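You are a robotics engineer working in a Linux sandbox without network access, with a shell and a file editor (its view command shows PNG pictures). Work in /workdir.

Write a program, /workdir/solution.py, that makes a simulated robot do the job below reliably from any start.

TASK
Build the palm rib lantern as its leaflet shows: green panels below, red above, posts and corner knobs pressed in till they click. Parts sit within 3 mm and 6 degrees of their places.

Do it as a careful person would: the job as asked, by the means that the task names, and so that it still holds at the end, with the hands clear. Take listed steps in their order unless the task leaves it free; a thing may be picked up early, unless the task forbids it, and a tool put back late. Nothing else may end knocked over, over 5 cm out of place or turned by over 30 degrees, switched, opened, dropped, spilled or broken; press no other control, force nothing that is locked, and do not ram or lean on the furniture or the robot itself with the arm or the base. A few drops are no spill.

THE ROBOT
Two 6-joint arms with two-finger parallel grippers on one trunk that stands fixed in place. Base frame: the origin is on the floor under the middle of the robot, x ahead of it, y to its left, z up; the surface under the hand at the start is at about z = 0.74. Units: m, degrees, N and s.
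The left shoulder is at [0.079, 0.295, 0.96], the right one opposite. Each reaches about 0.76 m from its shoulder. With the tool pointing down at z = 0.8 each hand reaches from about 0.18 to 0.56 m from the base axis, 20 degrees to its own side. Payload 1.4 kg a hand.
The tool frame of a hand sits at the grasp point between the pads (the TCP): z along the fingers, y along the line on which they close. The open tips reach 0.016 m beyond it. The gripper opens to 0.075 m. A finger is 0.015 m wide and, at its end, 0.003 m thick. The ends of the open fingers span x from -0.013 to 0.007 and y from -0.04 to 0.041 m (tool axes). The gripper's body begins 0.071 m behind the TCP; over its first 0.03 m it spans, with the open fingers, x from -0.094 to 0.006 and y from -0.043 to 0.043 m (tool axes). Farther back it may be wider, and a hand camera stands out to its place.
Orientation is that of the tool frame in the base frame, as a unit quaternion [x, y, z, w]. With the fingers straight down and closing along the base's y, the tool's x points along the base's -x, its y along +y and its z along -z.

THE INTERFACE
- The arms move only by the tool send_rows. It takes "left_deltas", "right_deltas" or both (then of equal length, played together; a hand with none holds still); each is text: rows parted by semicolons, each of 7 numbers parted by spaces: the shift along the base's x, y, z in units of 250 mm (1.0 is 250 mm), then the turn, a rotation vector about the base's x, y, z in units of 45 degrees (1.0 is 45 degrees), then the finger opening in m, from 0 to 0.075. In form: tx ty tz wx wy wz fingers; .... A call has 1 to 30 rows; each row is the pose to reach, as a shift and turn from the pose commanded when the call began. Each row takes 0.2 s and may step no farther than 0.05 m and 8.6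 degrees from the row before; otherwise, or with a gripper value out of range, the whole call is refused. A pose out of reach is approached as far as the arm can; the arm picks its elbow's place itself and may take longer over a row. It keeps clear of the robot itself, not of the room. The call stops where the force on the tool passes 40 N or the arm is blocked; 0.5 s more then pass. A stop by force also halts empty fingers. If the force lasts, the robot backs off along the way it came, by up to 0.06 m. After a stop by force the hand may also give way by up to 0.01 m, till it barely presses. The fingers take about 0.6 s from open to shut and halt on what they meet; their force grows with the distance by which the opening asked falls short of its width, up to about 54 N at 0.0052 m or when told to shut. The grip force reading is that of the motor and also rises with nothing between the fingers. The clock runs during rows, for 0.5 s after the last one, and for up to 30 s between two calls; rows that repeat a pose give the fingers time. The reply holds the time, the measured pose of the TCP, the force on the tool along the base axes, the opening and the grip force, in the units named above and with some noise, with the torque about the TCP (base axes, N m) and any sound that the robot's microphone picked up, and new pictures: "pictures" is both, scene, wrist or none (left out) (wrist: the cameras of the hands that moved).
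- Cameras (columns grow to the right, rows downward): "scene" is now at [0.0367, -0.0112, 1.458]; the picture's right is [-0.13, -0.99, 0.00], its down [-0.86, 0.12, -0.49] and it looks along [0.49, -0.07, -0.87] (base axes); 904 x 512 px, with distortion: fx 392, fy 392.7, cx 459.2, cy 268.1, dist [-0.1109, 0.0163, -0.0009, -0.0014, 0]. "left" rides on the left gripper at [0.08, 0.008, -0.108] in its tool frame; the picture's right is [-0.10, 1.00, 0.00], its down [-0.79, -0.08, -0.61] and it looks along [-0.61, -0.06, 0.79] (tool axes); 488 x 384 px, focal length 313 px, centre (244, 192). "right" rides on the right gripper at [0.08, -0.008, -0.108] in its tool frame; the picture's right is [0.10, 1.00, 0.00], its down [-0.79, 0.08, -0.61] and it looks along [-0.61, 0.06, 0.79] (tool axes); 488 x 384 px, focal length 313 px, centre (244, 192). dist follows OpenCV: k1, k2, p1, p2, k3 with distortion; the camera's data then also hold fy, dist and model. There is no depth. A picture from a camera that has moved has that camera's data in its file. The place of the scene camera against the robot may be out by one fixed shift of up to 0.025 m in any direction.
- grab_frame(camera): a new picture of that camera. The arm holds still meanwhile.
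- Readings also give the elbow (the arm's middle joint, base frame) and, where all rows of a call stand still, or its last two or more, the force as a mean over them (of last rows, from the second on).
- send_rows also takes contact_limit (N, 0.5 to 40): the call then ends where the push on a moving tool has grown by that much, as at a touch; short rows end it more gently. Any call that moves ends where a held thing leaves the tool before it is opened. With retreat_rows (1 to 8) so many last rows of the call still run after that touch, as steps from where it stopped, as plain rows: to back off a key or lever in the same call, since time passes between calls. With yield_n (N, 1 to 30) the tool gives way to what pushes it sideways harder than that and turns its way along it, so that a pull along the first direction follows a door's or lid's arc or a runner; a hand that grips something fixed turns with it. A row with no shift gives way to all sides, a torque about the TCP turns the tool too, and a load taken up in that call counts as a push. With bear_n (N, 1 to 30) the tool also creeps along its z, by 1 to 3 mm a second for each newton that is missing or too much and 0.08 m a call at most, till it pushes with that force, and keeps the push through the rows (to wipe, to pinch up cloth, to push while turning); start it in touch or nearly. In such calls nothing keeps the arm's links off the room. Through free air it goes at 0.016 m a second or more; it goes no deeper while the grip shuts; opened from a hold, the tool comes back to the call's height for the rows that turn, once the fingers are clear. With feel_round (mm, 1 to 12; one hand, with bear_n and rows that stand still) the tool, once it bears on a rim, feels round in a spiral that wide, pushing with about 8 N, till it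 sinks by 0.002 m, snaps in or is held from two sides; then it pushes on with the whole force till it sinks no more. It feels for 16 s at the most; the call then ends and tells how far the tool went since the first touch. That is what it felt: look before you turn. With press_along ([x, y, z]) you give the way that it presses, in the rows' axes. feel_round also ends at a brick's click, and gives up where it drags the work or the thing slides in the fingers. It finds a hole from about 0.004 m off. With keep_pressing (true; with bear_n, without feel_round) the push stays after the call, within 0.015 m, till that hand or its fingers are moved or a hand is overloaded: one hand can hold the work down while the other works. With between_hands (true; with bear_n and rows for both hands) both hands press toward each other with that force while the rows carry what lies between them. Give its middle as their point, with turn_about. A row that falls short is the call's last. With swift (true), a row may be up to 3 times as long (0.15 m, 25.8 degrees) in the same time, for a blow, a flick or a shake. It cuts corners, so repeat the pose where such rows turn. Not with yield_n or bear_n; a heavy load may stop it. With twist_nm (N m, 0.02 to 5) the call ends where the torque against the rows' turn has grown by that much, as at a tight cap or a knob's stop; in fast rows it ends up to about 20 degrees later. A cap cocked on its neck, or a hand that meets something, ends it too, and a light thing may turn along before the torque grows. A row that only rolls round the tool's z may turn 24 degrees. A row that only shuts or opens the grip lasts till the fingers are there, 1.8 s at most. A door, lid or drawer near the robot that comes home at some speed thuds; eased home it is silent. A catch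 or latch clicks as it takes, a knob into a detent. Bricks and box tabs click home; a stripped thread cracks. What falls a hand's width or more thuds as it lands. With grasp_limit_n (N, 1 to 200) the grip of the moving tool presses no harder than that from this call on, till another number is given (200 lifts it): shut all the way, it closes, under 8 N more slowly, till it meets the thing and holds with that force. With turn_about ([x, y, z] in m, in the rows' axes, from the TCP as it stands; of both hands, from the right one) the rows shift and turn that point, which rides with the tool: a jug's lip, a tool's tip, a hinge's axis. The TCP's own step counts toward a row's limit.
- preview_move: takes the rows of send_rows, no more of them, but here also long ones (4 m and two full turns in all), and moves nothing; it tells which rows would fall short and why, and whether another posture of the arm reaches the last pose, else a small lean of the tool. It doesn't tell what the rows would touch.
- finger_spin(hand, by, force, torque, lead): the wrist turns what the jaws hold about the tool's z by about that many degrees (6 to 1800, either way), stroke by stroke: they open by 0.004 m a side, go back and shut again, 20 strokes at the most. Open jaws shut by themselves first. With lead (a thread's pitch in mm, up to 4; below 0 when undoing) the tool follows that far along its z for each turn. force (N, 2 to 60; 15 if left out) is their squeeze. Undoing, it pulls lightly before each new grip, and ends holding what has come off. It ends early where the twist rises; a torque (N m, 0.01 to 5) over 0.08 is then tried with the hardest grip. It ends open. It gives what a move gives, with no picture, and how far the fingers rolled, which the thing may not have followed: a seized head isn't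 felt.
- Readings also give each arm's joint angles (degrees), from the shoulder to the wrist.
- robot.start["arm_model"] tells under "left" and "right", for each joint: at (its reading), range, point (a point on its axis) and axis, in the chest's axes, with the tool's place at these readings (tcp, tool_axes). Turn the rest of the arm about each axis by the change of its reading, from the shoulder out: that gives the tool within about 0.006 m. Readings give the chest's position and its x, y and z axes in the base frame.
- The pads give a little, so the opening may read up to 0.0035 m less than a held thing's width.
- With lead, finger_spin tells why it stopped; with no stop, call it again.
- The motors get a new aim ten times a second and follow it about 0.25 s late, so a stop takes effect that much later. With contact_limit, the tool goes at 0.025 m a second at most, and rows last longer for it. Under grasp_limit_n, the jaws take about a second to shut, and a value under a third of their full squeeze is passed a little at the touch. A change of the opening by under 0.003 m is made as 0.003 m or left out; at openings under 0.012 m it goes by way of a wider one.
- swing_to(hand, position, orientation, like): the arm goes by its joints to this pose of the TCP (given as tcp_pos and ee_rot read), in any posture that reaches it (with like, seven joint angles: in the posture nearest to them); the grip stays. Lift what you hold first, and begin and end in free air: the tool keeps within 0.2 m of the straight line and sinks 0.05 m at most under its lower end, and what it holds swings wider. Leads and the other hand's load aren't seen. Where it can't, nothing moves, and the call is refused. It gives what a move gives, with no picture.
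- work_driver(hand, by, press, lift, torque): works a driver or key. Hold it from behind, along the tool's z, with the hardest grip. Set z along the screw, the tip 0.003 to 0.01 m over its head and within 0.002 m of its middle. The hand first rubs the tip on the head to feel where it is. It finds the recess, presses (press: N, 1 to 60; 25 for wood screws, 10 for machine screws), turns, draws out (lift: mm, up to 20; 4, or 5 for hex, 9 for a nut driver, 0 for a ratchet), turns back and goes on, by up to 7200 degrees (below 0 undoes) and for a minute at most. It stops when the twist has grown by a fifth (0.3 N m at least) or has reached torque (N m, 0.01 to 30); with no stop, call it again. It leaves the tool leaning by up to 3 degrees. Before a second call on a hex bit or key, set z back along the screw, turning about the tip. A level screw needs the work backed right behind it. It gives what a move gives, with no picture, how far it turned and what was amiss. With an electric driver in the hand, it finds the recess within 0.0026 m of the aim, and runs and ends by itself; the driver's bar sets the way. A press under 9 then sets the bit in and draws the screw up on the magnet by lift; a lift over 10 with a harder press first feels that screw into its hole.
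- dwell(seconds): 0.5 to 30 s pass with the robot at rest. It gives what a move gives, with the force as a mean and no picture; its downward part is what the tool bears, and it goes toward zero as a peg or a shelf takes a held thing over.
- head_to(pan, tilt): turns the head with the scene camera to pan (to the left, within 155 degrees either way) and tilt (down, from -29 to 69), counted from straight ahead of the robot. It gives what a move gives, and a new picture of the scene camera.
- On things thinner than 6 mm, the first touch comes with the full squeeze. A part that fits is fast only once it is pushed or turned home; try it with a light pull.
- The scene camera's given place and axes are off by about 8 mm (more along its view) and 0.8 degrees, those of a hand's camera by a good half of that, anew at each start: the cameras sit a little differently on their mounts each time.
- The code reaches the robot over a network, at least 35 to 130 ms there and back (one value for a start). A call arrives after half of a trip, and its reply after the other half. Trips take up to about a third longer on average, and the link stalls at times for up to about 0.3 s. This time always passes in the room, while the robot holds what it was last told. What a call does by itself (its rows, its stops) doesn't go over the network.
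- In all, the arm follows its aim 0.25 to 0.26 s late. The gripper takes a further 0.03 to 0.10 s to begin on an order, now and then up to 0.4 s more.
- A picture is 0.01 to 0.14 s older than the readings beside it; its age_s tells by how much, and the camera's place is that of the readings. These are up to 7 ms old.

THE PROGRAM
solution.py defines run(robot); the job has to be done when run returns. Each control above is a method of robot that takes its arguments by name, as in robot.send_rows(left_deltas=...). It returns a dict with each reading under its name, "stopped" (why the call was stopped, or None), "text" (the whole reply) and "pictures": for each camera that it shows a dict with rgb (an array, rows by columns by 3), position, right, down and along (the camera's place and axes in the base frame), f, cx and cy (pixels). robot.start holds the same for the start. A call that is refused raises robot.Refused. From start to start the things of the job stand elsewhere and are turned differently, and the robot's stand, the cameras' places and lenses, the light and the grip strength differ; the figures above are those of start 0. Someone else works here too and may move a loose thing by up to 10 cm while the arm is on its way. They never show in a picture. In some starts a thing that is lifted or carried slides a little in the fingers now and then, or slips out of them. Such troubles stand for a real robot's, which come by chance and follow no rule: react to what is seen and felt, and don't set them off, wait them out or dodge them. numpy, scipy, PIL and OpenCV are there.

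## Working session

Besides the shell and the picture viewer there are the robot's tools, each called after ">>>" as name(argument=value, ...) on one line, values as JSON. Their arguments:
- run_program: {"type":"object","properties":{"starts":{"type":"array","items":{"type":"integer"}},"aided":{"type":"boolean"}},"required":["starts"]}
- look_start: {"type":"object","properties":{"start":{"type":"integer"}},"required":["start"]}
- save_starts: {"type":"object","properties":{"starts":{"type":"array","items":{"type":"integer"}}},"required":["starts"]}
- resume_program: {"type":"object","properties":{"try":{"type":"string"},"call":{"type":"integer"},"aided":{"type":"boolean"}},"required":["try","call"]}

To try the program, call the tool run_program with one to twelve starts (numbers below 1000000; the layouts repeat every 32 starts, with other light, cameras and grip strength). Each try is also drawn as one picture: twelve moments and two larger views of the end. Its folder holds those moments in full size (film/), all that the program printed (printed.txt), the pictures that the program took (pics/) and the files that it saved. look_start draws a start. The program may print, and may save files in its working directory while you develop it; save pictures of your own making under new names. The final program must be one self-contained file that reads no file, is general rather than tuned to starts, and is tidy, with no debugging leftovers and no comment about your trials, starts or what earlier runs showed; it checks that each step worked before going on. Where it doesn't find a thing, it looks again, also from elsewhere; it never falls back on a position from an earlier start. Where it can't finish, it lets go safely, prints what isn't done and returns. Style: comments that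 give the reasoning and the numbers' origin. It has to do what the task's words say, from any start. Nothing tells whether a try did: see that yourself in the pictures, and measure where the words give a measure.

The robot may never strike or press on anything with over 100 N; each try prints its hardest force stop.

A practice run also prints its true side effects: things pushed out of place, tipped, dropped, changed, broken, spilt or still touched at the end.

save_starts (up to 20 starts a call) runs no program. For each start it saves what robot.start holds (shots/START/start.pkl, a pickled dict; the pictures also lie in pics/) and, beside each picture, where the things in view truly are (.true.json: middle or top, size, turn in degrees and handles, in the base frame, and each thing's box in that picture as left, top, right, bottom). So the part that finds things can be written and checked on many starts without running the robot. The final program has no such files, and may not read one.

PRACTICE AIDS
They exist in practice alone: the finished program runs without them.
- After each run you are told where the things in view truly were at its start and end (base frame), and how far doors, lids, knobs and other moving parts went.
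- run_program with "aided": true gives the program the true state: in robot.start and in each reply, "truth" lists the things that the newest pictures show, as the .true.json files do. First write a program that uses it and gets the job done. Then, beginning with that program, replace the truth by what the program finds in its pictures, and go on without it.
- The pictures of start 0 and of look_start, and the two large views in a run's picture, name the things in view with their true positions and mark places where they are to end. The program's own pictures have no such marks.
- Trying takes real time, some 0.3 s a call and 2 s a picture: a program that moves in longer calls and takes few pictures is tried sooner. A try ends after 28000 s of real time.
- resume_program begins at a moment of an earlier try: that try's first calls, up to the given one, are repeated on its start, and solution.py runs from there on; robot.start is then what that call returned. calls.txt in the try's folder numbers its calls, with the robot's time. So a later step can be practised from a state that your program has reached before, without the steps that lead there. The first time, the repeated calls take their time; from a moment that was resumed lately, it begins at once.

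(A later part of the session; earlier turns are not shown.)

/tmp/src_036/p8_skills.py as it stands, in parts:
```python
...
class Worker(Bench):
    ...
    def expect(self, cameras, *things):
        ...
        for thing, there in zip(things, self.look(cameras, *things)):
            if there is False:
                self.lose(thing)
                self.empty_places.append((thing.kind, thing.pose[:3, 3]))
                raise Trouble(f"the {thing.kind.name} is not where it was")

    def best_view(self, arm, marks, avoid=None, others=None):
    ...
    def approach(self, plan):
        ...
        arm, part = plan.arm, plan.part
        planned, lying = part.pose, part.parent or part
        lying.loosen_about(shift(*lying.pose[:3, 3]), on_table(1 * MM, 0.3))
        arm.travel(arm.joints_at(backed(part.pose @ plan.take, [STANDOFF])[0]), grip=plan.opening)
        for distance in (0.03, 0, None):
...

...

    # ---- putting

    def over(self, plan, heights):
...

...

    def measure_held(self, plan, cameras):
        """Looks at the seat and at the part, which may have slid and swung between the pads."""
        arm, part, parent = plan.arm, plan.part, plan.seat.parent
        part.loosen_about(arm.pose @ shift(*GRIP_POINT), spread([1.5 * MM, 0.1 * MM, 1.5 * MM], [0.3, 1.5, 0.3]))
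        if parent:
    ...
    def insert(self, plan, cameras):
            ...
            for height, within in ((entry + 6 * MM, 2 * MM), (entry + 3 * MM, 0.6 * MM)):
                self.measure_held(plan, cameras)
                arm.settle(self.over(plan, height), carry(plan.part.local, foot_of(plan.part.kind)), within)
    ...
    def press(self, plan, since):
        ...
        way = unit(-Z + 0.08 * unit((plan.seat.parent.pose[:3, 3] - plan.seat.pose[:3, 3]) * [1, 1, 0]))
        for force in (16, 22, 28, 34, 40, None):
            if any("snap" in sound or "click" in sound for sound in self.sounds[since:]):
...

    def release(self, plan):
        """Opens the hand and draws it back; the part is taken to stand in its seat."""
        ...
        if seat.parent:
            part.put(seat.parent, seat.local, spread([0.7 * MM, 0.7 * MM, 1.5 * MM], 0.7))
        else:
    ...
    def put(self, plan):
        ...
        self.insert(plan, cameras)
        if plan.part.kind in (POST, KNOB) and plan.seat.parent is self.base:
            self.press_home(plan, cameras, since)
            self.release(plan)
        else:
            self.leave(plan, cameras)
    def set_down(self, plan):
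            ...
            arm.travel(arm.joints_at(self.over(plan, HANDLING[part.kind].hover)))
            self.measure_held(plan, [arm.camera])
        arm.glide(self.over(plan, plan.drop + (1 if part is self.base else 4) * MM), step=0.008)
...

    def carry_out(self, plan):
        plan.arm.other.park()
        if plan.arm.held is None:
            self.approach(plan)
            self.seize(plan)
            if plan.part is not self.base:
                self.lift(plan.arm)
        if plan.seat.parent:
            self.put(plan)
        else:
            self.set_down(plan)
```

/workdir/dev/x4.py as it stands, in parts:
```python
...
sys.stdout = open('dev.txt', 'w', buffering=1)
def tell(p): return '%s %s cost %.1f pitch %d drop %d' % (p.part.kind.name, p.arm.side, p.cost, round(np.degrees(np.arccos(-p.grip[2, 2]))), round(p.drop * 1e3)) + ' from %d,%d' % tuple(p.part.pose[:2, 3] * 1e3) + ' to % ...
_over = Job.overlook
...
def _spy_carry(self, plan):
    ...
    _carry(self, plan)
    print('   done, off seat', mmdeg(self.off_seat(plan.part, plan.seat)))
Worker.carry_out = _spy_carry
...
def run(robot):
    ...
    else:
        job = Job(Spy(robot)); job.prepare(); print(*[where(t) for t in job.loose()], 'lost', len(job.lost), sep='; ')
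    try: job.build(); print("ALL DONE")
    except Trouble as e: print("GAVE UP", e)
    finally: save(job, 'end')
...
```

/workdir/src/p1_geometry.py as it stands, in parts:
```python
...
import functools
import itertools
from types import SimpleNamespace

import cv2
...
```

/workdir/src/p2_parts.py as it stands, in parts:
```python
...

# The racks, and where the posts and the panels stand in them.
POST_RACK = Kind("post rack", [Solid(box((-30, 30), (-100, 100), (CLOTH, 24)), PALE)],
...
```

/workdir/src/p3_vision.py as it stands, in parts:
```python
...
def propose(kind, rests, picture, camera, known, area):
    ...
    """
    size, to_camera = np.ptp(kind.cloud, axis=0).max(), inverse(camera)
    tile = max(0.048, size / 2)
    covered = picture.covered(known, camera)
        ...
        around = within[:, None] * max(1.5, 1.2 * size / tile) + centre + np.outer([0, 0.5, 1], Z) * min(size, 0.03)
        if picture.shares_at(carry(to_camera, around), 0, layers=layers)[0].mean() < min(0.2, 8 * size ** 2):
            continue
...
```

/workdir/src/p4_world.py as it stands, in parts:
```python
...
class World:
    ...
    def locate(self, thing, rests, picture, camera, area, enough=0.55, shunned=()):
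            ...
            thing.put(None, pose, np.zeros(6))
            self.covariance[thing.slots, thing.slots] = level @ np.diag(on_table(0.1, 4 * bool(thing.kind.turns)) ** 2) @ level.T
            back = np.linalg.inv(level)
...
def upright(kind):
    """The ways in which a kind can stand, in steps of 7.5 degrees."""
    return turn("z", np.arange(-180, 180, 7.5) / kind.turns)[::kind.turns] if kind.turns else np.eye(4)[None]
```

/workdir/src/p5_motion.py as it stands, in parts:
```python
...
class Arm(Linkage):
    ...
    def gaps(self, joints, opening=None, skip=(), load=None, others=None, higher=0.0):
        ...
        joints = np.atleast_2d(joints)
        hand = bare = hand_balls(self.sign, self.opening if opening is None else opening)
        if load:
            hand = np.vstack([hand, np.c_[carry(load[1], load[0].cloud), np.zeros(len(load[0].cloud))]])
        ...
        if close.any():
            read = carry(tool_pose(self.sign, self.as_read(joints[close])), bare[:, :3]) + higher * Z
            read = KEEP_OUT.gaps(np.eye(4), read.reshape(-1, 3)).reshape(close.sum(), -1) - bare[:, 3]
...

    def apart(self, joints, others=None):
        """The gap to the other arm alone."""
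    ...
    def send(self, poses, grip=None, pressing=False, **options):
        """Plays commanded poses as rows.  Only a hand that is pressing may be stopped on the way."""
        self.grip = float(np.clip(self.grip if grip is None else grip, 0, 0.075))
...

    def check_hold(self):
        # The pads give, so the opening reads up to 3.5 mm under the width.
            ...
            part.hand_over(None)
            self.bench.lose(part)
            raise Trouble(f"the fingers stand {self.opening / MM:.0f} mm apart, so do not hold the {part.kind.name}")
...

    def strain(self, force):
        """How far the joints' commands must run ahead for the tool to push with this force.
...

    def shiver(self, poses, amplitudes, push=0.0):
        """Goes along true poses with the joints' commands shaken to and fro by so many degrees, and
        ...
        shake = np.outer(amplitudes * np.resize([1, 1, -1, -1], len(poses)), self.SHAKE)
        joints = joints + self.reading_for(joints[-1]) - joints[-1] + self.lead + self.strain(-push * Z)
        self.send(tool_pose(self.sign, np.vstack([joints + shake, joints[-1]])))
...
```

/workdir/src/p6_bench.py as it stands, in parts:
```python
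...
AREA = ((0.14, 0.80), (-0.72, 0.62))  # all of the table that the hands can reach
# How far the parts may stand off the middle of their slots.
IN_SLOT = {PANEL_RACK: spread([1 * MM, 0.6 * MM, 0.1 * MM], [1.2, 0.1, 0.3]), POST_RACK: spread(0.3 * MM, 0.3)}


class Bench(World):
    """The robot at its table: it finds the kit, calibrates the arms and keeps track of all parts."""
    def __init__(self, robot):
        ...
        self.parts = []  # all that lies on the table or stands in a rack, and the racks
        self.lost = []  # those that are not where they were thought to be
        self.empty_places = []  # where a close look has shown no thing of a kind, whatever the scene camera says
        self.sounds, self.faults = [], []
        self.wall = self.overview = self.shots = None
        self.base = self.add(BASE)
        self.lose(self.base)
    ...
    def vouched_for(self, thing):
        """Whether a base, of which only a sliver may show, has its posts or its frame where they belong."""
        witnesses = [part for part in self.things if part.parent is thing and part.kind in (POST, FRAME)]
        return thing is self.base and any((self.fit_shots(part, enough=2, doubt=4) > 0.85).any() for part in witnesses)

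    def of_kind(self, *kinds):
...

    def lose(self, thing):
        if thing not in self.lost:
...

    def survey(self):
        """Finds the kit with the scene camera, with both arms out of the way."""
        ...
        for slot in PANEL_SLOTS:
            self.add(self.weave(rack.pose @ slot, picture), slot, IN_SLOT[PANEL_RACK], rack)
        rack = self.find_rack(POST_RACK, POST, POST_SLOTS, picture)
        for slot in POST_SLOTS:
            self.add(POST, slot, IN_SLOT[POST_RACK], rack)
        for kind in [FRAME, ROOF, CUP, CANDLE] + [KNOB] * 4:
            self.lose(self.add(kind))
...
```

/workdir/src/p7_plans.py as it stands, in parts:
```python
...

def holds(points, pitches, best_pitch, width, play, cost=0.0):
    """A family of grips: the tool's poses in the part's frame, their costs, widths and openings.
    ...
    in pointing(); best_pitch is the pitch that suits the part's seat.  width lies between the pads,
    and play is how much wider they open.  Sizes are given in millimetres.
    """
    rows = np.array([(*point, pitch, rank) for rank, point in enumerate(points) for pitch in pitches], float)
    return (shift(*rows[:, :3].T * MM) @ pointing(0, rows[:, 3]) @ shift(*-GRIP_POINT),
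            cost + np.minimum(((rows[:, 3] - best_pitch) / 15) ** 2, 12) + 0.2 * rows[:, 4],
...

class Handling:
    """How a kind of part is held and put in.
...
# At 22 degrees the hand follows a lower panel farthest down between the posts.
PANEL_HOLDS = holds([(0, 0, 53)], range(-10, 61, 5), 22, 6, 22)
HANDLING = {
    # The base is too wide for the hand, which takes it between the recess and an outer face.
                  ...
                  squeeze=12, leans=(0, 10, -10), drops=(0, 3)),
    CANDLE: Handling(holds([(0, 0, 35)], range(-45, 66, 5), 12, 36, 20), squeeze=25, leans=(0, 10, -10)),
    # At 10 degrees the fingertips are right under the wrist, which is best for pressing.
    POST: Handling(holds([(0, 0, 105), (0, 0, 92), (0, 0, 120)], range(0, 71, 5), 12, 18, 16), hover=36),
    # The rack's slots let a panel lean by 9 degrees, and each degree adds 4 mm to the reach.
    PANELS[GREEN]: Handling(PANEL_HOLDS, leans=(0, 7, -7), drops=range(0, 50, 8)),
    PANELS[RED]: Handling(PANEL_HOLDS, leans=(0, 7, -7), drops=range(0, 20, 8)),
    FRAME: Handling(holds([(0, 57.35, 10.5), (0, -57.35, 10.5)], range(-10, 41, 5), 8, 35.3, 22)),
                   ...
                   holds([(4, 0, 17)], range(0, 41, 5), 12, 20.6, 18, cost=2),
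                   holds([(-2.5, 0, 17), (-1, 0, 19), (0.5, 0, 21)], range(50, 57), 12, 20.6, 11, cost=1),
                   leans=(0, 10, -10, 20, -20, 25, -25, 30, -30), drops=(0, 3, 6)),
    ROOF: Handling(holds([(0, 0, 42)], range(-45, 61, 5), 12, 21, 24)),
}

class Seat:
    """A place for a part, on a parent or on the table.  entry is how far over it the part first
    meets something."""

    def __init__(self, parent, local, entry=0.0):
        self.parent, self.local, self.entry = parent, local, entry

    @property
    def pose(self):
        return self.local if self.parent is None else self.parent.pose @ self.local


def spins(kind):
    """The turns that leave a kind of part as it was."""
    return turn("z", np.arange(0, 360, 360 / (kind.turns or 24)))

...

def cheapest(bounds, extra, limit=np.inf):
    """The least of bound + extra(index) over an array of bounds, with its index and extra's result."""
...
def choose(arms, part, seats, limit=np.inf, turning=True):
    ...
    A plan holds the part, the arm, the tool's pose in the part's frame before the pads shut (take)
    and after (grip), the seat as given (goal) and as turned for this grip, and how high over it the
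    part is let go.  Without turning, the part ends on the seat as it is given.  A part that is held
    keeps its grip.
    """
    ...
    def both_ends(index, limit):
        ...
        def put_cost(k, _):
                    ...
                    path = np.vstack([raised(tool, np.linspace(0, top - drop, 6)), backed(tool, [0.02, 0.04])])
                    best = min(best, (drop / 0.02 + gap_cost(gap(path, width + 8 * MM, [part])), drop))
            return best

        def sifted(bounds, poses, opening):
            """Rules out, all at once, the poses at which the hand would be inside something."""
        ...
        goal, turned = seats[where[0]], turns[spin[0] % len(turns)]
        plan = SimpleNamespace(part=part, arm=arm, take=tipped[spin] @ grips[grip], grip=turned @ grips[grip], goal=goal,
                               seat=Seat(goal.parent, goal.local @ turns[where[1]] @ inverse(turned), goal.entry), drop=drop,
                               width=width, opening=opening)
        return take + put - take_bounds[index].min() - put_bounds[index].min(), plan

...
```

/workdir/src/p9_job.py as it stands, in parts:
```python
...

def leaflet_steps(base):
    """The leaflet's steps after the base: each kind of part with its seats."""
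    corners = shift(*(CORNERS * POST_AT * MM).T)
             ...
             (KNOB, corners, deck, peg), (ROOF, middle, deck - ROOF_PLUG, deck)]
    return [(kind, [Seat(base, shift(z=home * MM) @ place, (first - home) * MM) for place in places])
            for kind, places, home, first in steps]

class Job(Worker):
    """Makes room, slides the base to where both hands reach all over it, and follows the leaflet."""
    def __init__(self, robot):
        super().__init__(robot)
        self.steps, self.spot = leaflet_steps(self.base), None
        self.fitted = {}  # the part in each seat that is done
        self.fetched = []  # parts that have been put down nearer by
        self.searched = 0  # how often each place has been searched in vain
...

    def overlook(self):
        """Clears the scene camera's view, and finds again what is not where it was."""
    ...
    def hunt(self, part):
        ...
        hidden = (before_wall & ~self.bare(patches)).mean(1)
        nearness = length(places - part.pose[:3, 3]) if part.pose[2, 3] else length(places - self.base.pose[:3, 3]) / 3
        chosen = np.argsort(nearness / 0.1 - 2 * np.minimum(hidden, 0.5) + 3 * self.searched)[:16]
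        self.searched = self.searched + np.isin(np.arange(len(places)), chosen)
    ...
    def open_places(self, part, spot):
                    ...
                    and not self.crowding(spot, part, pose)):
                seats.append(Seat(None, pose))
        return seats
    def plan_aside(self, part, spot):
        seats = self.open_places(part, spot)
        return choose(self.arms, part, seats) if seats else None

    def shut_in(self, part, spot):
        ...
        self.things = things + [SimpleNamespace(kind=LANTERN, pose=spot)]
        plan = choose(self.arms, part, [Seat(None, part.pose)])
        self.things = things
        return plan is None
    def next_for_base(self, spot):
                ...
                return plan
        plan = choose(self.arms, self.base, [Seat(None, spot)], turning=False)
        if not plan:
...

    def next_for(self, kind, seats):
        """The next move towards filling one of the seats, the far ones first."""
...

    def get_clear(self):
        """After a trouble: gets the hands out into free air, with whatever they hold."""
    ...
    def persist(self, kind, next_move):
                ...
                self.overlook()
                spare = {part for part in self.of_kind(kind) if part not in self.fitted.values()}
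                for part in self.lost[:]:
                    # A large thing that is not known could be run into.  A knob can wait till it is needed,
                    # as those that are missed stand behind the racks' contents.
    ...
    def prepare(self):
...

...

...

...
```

```bash
cd /workdir && export OMP_NUM_THREADS=1 OPENBLAS_NUM_THREADS=1; python3 - <<'E'
exec(open('dev/ed.py').read())
sub('p1','import itertools\n','import itertools\nimport re\n')
# ---- parts
sub('p2','''# The racks, and where the posts and the panels stand in them.''','''# How the parts that can fall over lie at the origin.
LYING = {kind: shift(z=radius * MM) @ turn(axis, 90) @ shift(z=-middle * MM) for kind, radius, axis, middle in
         [(POST, 9, "y", 80), (KNOB, 10.3, "y", 12), (CANDLE, 18, "y", 21), (PANELS[GREEN], 3, "x", 30),
          (PANELS[RED], 3, "x", 30)]}

# The racks, and where the posts and the panels stand in them.''')
# ---- vision
sub('p3','''    size, to_camera = np.ptp(kind.cloud, axis=0).max(), inverse(camera)
''','''    (_, width, size), to_camera = np.sort(np.ptp(kind.cloud, axis=0)), inverse(camera)
''')
sub('p3','min(0.2, 8 * size ** 2)','min(0.2, 8 * size * width)')
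sub('p4','on_table(0.1, 4 * bool(thing.kind.turns))','on_table(0.1, 4 * (len(rests) > 1))')
sub('p4','''    return turn("z", np.arange(-180, 180, 7.5) / kind.turns)[::kind.turns] if kind.turns else np.eye(4)[None]
''','''    return turn("z", np.arange(-180, 180, 7.5) / kind.turns)[::kind.turns] if kind.turns else np.eye(4)[None]


def fallen(kind):
    """The ways in which a part can come to rest after a fall; only the round ones may stay standing."""
    step = 7.5 if kind.turns else 20
    lying = turn("z", np.arange(0, 180 if kind in PANELS.values() else 360, step)) @ LYING[kind]
    return lying if kind.turns else np.vstack([upright(kind), lying])
''')
# ---- motion
sub('p5','''        hand = bare = hand_balls(self.sign, self.opening if opening is None else opening)
''','''        opening = self.opening if opening is None else opening
        hand = bare = hand_balls(self.sign, opening)
''')
cut('p5','''            read = carry(tool_pose(self.sign, self.as_read(joints[close]))''','''    def apart(''','''            gaps[close] = np.minimum(gaps[close], self.leeway(self.as_read(joints[close]), opening, higher))
        return np.minimum(gaps, self.apart(joints, others))

    def leeway(self, commands, opening, higher=0.0):
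        """How much nearer to itself the robot would let the hand come, for each row of commanded joints."""
        hand = hand_balls(self.sign, opening)
        points = carry(tool_pose(self.sign, commands), hand[:, :3]) + higher * Z
        gaps = KEEP_OUT.gaps(np.eye(4), points.reshape(-1, 3)).reshape(len(commands), -1) - hand[:, 3]
        return gaps.min(1) - KEEP_OUT_GAP

''')
cut('p5','''        """Plays commanded poses as rows.''','''    def check_hold(self):''','''        """Plays commanded poses as rows, and returns whether all were played.

        Only a hand that is pressing may be stopped on the way.
        """
        self.grip = float(np.clip(self.grip if grip is None else grip, 0, 0.075))
        for first in range(0, len(poses), 30):
            part = np.array([self.command, *poses[first:first + 30]])
            turns = Rotation.from_matrix(part[1:, :3, :3] @ self.command[:3, :3].T).as_rotvec(degrees=True)
            rows = np.c_[(part[1:, :3, 3] - self.command[:3, 3]) / 0.25, turns / 45, np.full(len(turns), self.grip)]
            text = "; ".join(" ".join(f"{value:.6f}" for value in row) for row in rows)
            reply = self.bench.call("send_rows", **{self.side + "_deltas": text}, **options)
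            stopped = reply["stopped"] or next((reply[key] for key in reply if "out of reach" in key), None)
            self.command = self.left_at(part, stopped) if stopped else part[-1]
            if stopped:
                self.astray, self.lead = True, np.zeros(6)
                self.other.astray |= bool(reply["stopped"])
                break
        self.check_hold()
        self.other.check_hold()
        if stopped:
            self.stops.append(self.pose)
            if not pressing:
                raise Trouble(f"the {self.side} arm did not get all the way ({stopped})")
        return not stopped

    def left_at(self, poses, message):
        """About where the command is after a call that ended early: a row that falls short leaves it
        as far on as it could get, and a stop leaves it at the reading."""
        short = re.search(r"row (\\d+).*short by ([\\d.]+) m", str(message))
        if not short:
            return self.read_pose
        row = poses[int(short[1]) - 1:][:2]
        return between(*row, [max(1 - float(short[2]) / max(step_sizes(row)[0][0], MM), 0)])[0]

''')
cut('p5','''    def strain(self, force):''','''    def shiver(''','''    def strain(self, force, read):
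        """How far the joints' commands must run ahead of their readings for the tool to push so hard.

        The wrist is so soft that a command straight down would bend it and shove the work aside.
        """
        wrench = np.r_[force, np.cross(tool_pose(self.sign, read)[:3, 3], force)]
        return np.degrees(joint_twists(self.sign, read).T @ wrench / self.STIFFNESS)

    def pulse(self, force):
        """Pushes with a force that swells and ebbs in one call, as a strained arm at rest counts as
        blocked.  False if the robot cuts it short."""
        swell = np.r_[1:11, 10:-1:-1, 0] / 10
        joints = joints_for(self.sign, self.command) + np.outer(swell, self.strain(force, self.read))
        return self.send(tool_pose(self.sign, joints), pressing=True)

''')
sub('p5','self.strain(-push * Z)','self.strain(-push * Z, self.read)')
# ---- bench
sub('p6','''class Bench(World):''','''class Seat:
    """A place for a kind of part, on a parent or on the table.

    entry is how far over it the part first meets something, and clicks whether it is pressed home.
    """

    def __init__(self, kind, parent, local, entry=0.0, clicks=False):
        self.kind, self.parent, self.local, self.entry, self.clicks = kind, parent, local, entry, clicks

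    @property
    def pose(self):
        return self.local if self.parent is None else self.parent.pose @ self.local


class Bench(World):''')
cut('p7','class Seat:','def spins(','')
sub('p6','''IN_SLOT = {PANEL_RACK: spread([1 * MM, 0.6 * MM, 0.1 * MM], [1.2, 0.1, 0.3]), POST_RACK: spread(0.3 * MM, 0.3)}''',
'''IN_SEAT = {PANEL_RACK: spread([1 * MM, 0.6 * MM, 0.1 * MM], [1.2, 0.1, 0.3]), POST_RACK: spread(0.3 * MM, 0.3),
           BASE: spread([0.7 * MM, 0.7 * MM, 1.5 * MM], 0.7)}''')
sub('p6','off the middle of their slots','off the middle of their seats')
sub('p6','''        self.lost = []  # those that are not where they were thought to be
''','''        self.lost = []  # those that are not where they were thought to be
        self.dropped = set()  # those of the lost that may have fallen over
        self.seats = []  # in the racks and in the lantern
        self.unclicked = {}  # parts that stand loose in the lantern, and how often each has been pressed
''')
sub('p6','''        witnesses = [part for part in self.things if part.parent is thing and part.kind in (POST, FRAME)]
        return thing is self.base and any((self.fit_shots(part, enough=2, doubt=4) > 0.85).any() for part in witnesses)
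''','''        witnesses = [part for part in self.things if part.parent is thing is self.base and part.kind in (POST, FRAME)]
        shares = np.array([self.fit_shots(part, enough=2, doubt=4) for part in witnesses])
        return not np.isnan(shares).all() and np.nanmean(shares) > 0.7  # one post alone can fit by the wrong ribs
''')
cut('p6','''    def lose(self, thing):''','''    def survey(self):''','''    def lose(self, thing, dropped=False):
        if thing not in self.lost:
            self.lost.append(thing)
            self.things.remove(thing)
        if dropped and thing.kind in LYING:
            self.dropped.add(thing)

    def free_seats(self, kind, in_lantern):
        """The empty seats for a kind of part, either in the lantern or in its rack."""
        def taken(seat):
            return any(thing.parent is seat.parent and (thing.kind is kind or not in_lantern)
                       and length(thing.local[:2, 3] - seat.local[:2, 3]) < 0.02 for thing in self.things)

        return [seat for seat in self.seats if seat.kind is kind and (seat.parent is self.base) == in_lantern and not taken(seat)]

    def back_in_seat(self, part, picture, camera):
        """Whether a lost part shows in its rack, or in the seat over which it was lost; it is then put there."""
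        under = [seat for seat in self.free_seats(part.kind, True) if length(seat.pose[:2, 3] - part.pose[:2, 3]) < 0.02]
        for seat in self.free_seats(part.kind, False) + under:
            if seat.parent not in self.lost and (self.evidence(seat, picture, camera) or 0) > 0.25:
                part.put(seat.parent, seat.local, IN_SEAT[seat.parent.kind])
                self.things.append(part)
                if seat.clicks:
                    self.unclicked[part] = 0
                return True
        return False

    def find_on_table(self, thing, picture, camera, area, enough):
        """Whether a lost thing shows on the table, turned as nearly as can be as it was; it is then put there."""
        kind, contents = thing.kind, [part for part in self.things if part.parent is thing]
        over = thing in self.dropped or kind in (POST, *PANELS.values())
        rests = fallen(kind) if over else turn("z", yaw_of(thing.pose)) @ upright(kind)
        shunned = [place for missed, place in self.empty_places if missed is kind and camera is self.head]
        others = [other for other in self.things if other not in contents]
        thing.kind, self.things = filled(kind, [(part.kind, part.local) for part in contents]), others + [thing]
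        found = self.locate(thing, rests, picture, camera, area, enough, shunned)
        # How a fallen part lies shows only from close by, so the scene camera merely tells where to look.
        found = found and not (over and camera is self.head)
        thing.kind, self.things = kind, others + [thing] * found + contents
        return found

    def search_picture(self, picture, camera, area=AREA, clear_only=False):
        """Looks for the lost things.  Three quarters of a thing's edges can fit on another thing, so
        clear finds come first."""
        for enough, thing in itertools.product([0.85] if clear_only else [0.85, 0.55], self.lost[:]):
            if thing in self.lost and (self.back_in_seat(thing, picture, camera)
                                       or self.find_on_table(thing, picture, camera, area, enough)):
                self.lost.remove(thing)
                self.dropped.discard(thing)

''')
sub('p6','IN_SLOT[PANEL_RACK], rack)\n','IN_SEAT[PANEL_RACK], rack)\n            self.seats += [Seat(kind, rack, slot, SLOT_DEPTH) for kind in PANELS.values()]\n')
sub('p6','IN_SLOT[POST_RACK], rack)\n','IN_SEAT[POST_RACK], rack)\n            self.seats.append(Seat(POST, rack, slot, SLOT_DEPTH))\n')
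sub('p5','self.bench.lose(part)','self.bench.lose(part, dropped=True)')
# ---- plans
sub('p7','def holds(points, pitches, best_pitch, width, play, cost=0.0):','def holds(points, pitches, best_pitch, width, play, cost=0.0, frame=np.eye(4)):')
sub('p7','''    and play is how much wider they open.  Sizes are given in millimetres.''','''    and play is how much wider they open.  Sizes are given in millimetres, in the frame that is given
    or else in the part's own.''')
sub('p7','return (shift(*rows[:, :3].T * MM)','return (frame @ shift(*rows[:, :3].T * MM)')
sub('p7','''class Handling:''','''def righting_holds(aside, heights, width, play):
    """Grips that stand a lying part up: the hand swings by 90 degrees, all that the table leaves to it.

    They lie a little aside of the part's axis, so that the fingertips clear the table.
    """
    return [holds([(-side * aside, 0, z) for z in heights], pitches, 0, width, play, cost=-5)
            for side, pitches in ((1, (58, 64, 70, 80)), (-1, (-42, -46, -52, -60)))]


class Handling:''')
sub('p7','''PANEL_HOLDS = holds([(0, 0, 53)], range(-10, 61, 5), 22, 6, 22)
''','''PANEL_HOLDS = [holds([(0, 0, 53)], range(-10, 61, 5), 22, 6, 22)]
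# A panel that lies flat is taken by its rails near one end, and passed to the other hand.
PANEL_HOLDS += [holds([(42, 0, 9.8)], range(-20, 21, 10), 0, PANEL_HEIGHT, 14, cost=3,
                      frame=inverse(LYING[PANELS[GREEN]]) @ turn("z", heading)) for heading in (0, 180)]
''')
sub('p7','Handling(PANEL_HOLDS, leans=(0, 7, -7), drops=range(0, 50, 8))','Handling(*PANEL_HOLDS, leans=(0, 7, -7), drops=range(0, 50, 8))')
sub('p7','Handling(PANEL_HOLDS, leans=(0, 7, -7), drops=range(0, 20, 8))','Handling(*PANEL_HOLDS, leans=(0, 7, -7), drops=range(0, 20, 8))')
sub('p7','''range(-45, 66, 5), 12, 36, 20), squeeze=25, leans=(0, 10, -10)),''','''range(-45, 56, 5), 12, 36, 20), *righting_holds(0, [33], 36, 20),
                     squeeze=25, leans=(0, 10, -10)),''')
sub('p7','''range(0, 71, 5), 12, 18, 16), hover=36),''','''range(0, 71, 5), 12, 18, 16),
                   *righting_holds(4, [105, 80], 18, 16), hover=36),''')
sub('p7','''12, 20.6, 11, cost=1),
''','''12, 20.6, 11, cost=1),
                   *righting_holds(3, [13], 20.6, 14),
''')
sub('p7','''def cheapest(''','''def press_cost(arm, tool, opening):
    """A press takes a command up to 10 cm beyond the tool, which the robot must still think possible.

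    Posts click at a command for 28 N at the most.
    """
    read = arm.as_read(arm.joints_at(tool))
    command = read + arm.strain(-28 * Z, read)
    return 6 * max(step_up(arm.leeway(command[None], opening)[0], 0, -0.03), step_up(joint_room(command), 0, -5))


def cheapest(''')
sub('p7','''gap_cost(gap(path, width + 8 * MM, [part])), drop))
            return best
''','''gap_cost(gap(path, width + 8 * MM, [part])), drop))
            pressed = seats[k[0]].clicks and best[0] < np.inf
            return best[0] + (press_cost(arm, puts[grip][k], width) if pressed else 0), best[1]
''')
cut('p7','''        plan = SimpleNamespace(part=part, arm=arm, take=''','''        return take + put''','''        seat = Seat(goal.kind, goal.parent, goal.local @ turns[where[1]] @ inverse(turned), goal.entry, goal.clicks)
        plan = SimpleNamespace(part=part, arm=arm, take=tipped[spin] @ grips[grip], grip=turned @ grips[grip],
                               width=width, opening=opening, seat=seat, drop=drop)
''')
sub('p7','''    and after (grip), the seat as given (goal) and as turned for this grip, and how high over it the
    part is let go.  Without turning, the part ends on the seat as it is given.  A part that is held
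    keeps its grip.''','''    and after (grip), the seat as turned for this grip, and how high over it the part is let go (drop).
    Without turning, the part ends on the seat as it is given.  A part that is held keeps its grip.''')
# ---- skills
sub('p8','''            if there is False:
                self.lose(thing)
                self.empty_places.append((thing.kind, thing.pose[:3, 3]))
                raise''','''            if there is False:
                if not isinstance(thing.parent, Arm):
                    self.lose(thing, dropped=tilt_of(thing.pose) > 45)
                    self.empty_places.append((thing.kind, thing.pose[:3, 3]))
                raise''')
sub('p8','''        planned, lying = part.pose, part.parent or part
        lying.loosen_about(shift(*lying.pose[:3, 3]), on_table(1 * MM, 0.3))
''','''        planned, loose = part.pose, part.parent if part.parent in self.parts else part
        loose.loosen_about(shift(*loose.pose[:3, 3]), on_table(1 * MM, 0.3))
''')
sub('p8','''    # ---- putting
''','''    def hand_across(self, giver):
        """Passes a panel that is held by its rails to the other hand, which takes it as from the rack.

        The hands meet in a V over the table's middle, where all their joints are far from their ends.
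        """
        part = giver.held
        held_out = shift(0.45, 0, 1.02) @ turn("y", -30) @ turn("x", 45 * giver.sign)
        # Of the panel's four like ways round, one has the giver above it and at its far end.
        flips = np.array([shift(z=0.03) @ turn("y", a) @ turn("z", b) @ shift(z=-0.03) for a in (0, 180) for b in (0, 180)])
        tools = flips @ inverse(part.local)
        way = np.argmax(tools[:, 0, 3] + giver.sign * tools[:, 1, 2] * -0.1)
        giver.travel(giver.joints_at(held_out @ tools[way]))
        self.measure_held(giver, None, [giver.camera])
        grip = shift(-10 * MM, 0, 53 * MM) @ pointing(0, 20) @ shift(*-GRIP_POINT)
        plan = SimpleNamespace(part=part, arm=giver.other, take=inverse(flips[way]) @ grip, grip=grip,
                               width=6 * MM, opening=28 * MM, cost=0)
        self.approach(plan)
        self.seize(plan)
        giver.held = None
        giver.set_grip(0.075)
        giver.glide(backed(giver.pose, [STANDOFF])[0], step=0.008)

    # ---- putting
''')
sub('p8','''    def measure_held(self, plan, cameras):
        """Looks at the seat and at the part, which may have slid and swung between the pads."""
        arm, part, parent = plan.arm, plan.part, plan.seat.parent
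''','''    def measure_held(self, arm, parent, cameras):
        """Looks at the held part, which may have slid and swung between the pads, and at what it goes into."""
        part = arm.held
''')
s=open('src/p8_skills.py').read()
s=s.replace('self.measure_held(plan, cameras)','self.measure_held(plan.arm, plan.seat.parent, cameras)').replace('self.measure_held(plan, [arm.camera])','self.measure_held(arm, None, [arm.camera])')
open('src/p8_skills.py','w').write(s)
cut('p8','''        for force in (16, 22, 28, 34, 40, None):''','''    def release(self, plan):''','''
        def clicked():
            return any("snap" in sound or "click" in sound for sound in self.sounds[since:])

        for force in (16, 22, 28, 34, 40):
            if clicked():
                break
            plan.arm.glide(self.over(plan, 0))
            if not plan.arm.pulse(force * way):
                break
        return clicked()

    def press_home(self, plan, cameras, since):
        """Presses a post or a knob in and lets go.  One that has not clicked is taken afresh later."""
        presses = self.unclicked.pop(plan.part, 0) + 1
        if not self.press(plan, since):
            self.unclicked[plan.part] = presses
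            plan.arm.glide(self.over(plan, 0))
            self.measure_held(plan.arm, self.base, cameras)
            if self.height(plan) > plan.seat.entry - 3 * MM:
                self.back_up(plan)
                raise Trouble(f"the {plan.part.kind.name} has missed its seat")
        self.release(plan)

''')
sub('p8','spread([0.7 * MM, 0.7 * MM, 1.5 * MM], 0.7))','IN_SEAT[BASE])')
sub('p8','if plan.part.kind in (POST, KNOB) and plan.seat.parent is self.base:\n            self.press_home(plan, cameras, since)\n            self.release(plan)\n','if plan.seat.clicks:\n            self.press_home(plan, cameras, since)\n')
cut('p8','''    def carry_out(self, plan):''',None,'''    def carry_out(self, plan):
        arm, part = plan.arm, plan.part
        arm.other.park()
        if arm.held is None:
            in_lantern = part.parent is self.base
            self.approach(plan)
            self.seize(plan)
            if in_lantern:
                return self.press_home(plan, [arm.camera], len(self.sounds))
            if part is not self.base:
                self.lift(arm)
        if plan.seat.parent:
            self.put(plan)
        elif part.kind in PANELS.values():
            self.hand_across(arm)
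        else:
            self.set_down(plan)
''')
# ---- job
sub('p9','''def leaflet_steps(base):
    """The leaflet's steps after the base: each kind of part with its seats."""''','''def leaflet_seats(base):
    """The lantern's seats in the order of the leaflet's steps."""''')
cut('p9','''    return [(kind, [Seat(base''','''class Job''','''    return [Seat(kind, base, shift(z=home * MM) @ place, (first - home) * MM, clicks=kind in (POST, KNOB))
            for kind, places, home, first in steps for place in places]


''')
cut('p9','''        self.steps, self.spot = leaflet_steps''','''        self.fetched''','''        self.seats += leaflet_seats(self.base)
        self.steps = list(dict.fromkeys(seat.kind for seat in self.seats))
''')
sub('p9','''    def overlook(self):''','''    def spare(self, kind):
        return [part for part in self.of_kind(kind) if part.parent is not self.base or part in self.lost]

    def overlook(self):''')
sub('p9','''        nearness = length(places - part.pose[:3, 3]) if part.pose[2, 3] else length(places - self.base.pose[:3, 3]) / 3
''','''        last = part.pose[:3, 3] if part.pose[2, 3] else [0.4, 0, 0]  # a part that was never seen is at the origin
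        nearness = length((places - last)[:, :2]) / (1 if part.pose[2, 3] else 3)
''')
sub('p9','seats.append(Seat(None, pose))','seats.append(Seat(part.kind, None, pose))')
sub('p9','''        seats = self.open_places(part, spot)
        return''','''        """A plan to put a part into its rack, or on the table clear of the lantern's spot."""
        racked = part.kind in (POST, *PANELS.values())
        seats = self.free_seats(part.kind, False) if racked else self.open_places(part, spot)
        return''')
sub('p9','plan = choose(self.arms, part, [Seat(None, part.pose)])\n        self.things','plan = choose(self.arms, part, [Seat(part.kind, None, part.pose)])\n        self.things')
sub('p9','[Seat(None, spot)]','[Seat(BASE, None, spot)]')
cut('p9','''    def next_for(self, kind, seats):''','''    def get_clear(self):''','''    def next_for(self, kind):
        """The next move towards filling the seats for a kind of part, the far ones first; None when all are done."""
        held = [arm.held for arm in self.arms if arm.held]
        for part, presses in self.unclicked.items():
            if part.parent is self.base and part not in self.lost and presses < 3 and not held:
                plan = choose(self.arms, part, [Seat(part.kind, self.base, part.local, 0.015, clicks=True)], turning=False)
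                if plan:
                    return plan
        seats = self.free_seats(kind, True)
        if not seats:
            return None
        parts = held or [part for part in self.spare(kind) if part not in self.lost]
        for part in parts:
            flat = tilt_of(part.pose) > 45 if not held else part.parent.held_width > 0.05
            plan = kind in PANELS.values() and flat and choose(self.arms, part, [Seat(kind, None, part.pose)], turning=False)
            if plan:
                return plan
        for seat in sorted(seats, key=lambda seat: -seat.pose[0, 3]):
            best = None
            for part in sorted(parts, key=lambda part: length(part.pose[:3, 3] - seat.pose[:3, 3])):
                best = choose(self.arms, part, [seat], best.cost - 0.3 if best else np.inf) or best
            if best and (best.cost < 5 or best.part.parent or best.part in self.fetched):
                return best
        # Where no one grip suits both ends, the part is put down nearer by and taken afresh.
        for part in parts:
            plan = self.fetched.count(part) < 2 and self.plan_aside(part, self.base.pose)
            if plan:
                self.fetched.append(part)
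                return plan
        if best:
            return best
        self.inspect(parts)
        raise Trouble(f"no {kind.name} can be reached")

''')
cut('p9','''                spare = {part for''','''                for part in self.lost[:]:''','')
sub('p9','kind is KNOB and spare <= set(self.lost))','kind is KNOB and set(self.spare(kind)) <= set(self.lost))')
sub('p9','''                if plan.goal.parent is self.base:
                    self.fitted[plan.goal], failures = plan.part, 0
''','''                if plan.seat.parent is self.base:
                    failures = 0
''')
cut('p9','''        self.spot = self.work_spot()''','''    def let_go(self):''','''
    def place_base(self):
        spot = self.work_spot()
        self.persist(BASE, lambda: self.next_for_base(spot))

    def build(self):
        for kind in self.steps:
            self.persist(kind, functools.partial(self.next_for, kind))

    def put_back(self):
        """Puts what is still held into its rack or on the table."""
        for arm in self.arms:
            plan = arm.held and self.plan_aside(arm.held, self.base.pose)
            if plan:
                self.carry_out(plan)

''')
sub('p9','''    def let_go(self):
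''','''    def let_go(self):
        """Lets go of what could not be put back, as low as it will go."""
''')
cut('p9','''        for kind, seats in self.steps:
            missing''','''        print("Not done''','''        self.faults += [f"a {part.kind.name} has not clicked" for part in self.unclicked]
        for kind in self.steps:
            missing = len(self.free_seats(kind, True))
            if missing:
                self.faults.append(f"{missing} x {kind.name} not put in")
''')
sub('p9','''        job.prepare()
''','''        job.prepare()
        job.place_base()
''')
sub('dev/x4.py','p.goal.pose','p.seat.pose')
sub('dev/x4.py','''    try: job.build(); print("ALL DONE")''','''    try:
        if not any(t.parent is job.base for t in job.parts): job.place_base()
        job.build(); print("ALL DONE")''')
sub('dev/x4.py',"    print('   done, off seat', mmdeg(self.off_seat(plan.part, plan.seat)))","    print('   done, off seat', mmdeg(self.off_seat(plan.part, plan.seat)))")
E
grep -n "goal\b\|fitted\|IN_SLOT\|free_slots\|self.spot" src/p[6-9]*.py; dev/mk.sh dev/x4.py
```

```text
src/p7_plans.py:200:        goal, turned = seats[where[0]], turns[spin[0] % len(turns)]
src/p7_plans.py:201:        seat = Seat(goal.kind, goal.parent, goal.local @ turns[where[1]] @ inverse(turned), goal.entry, goal.clicks)
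```

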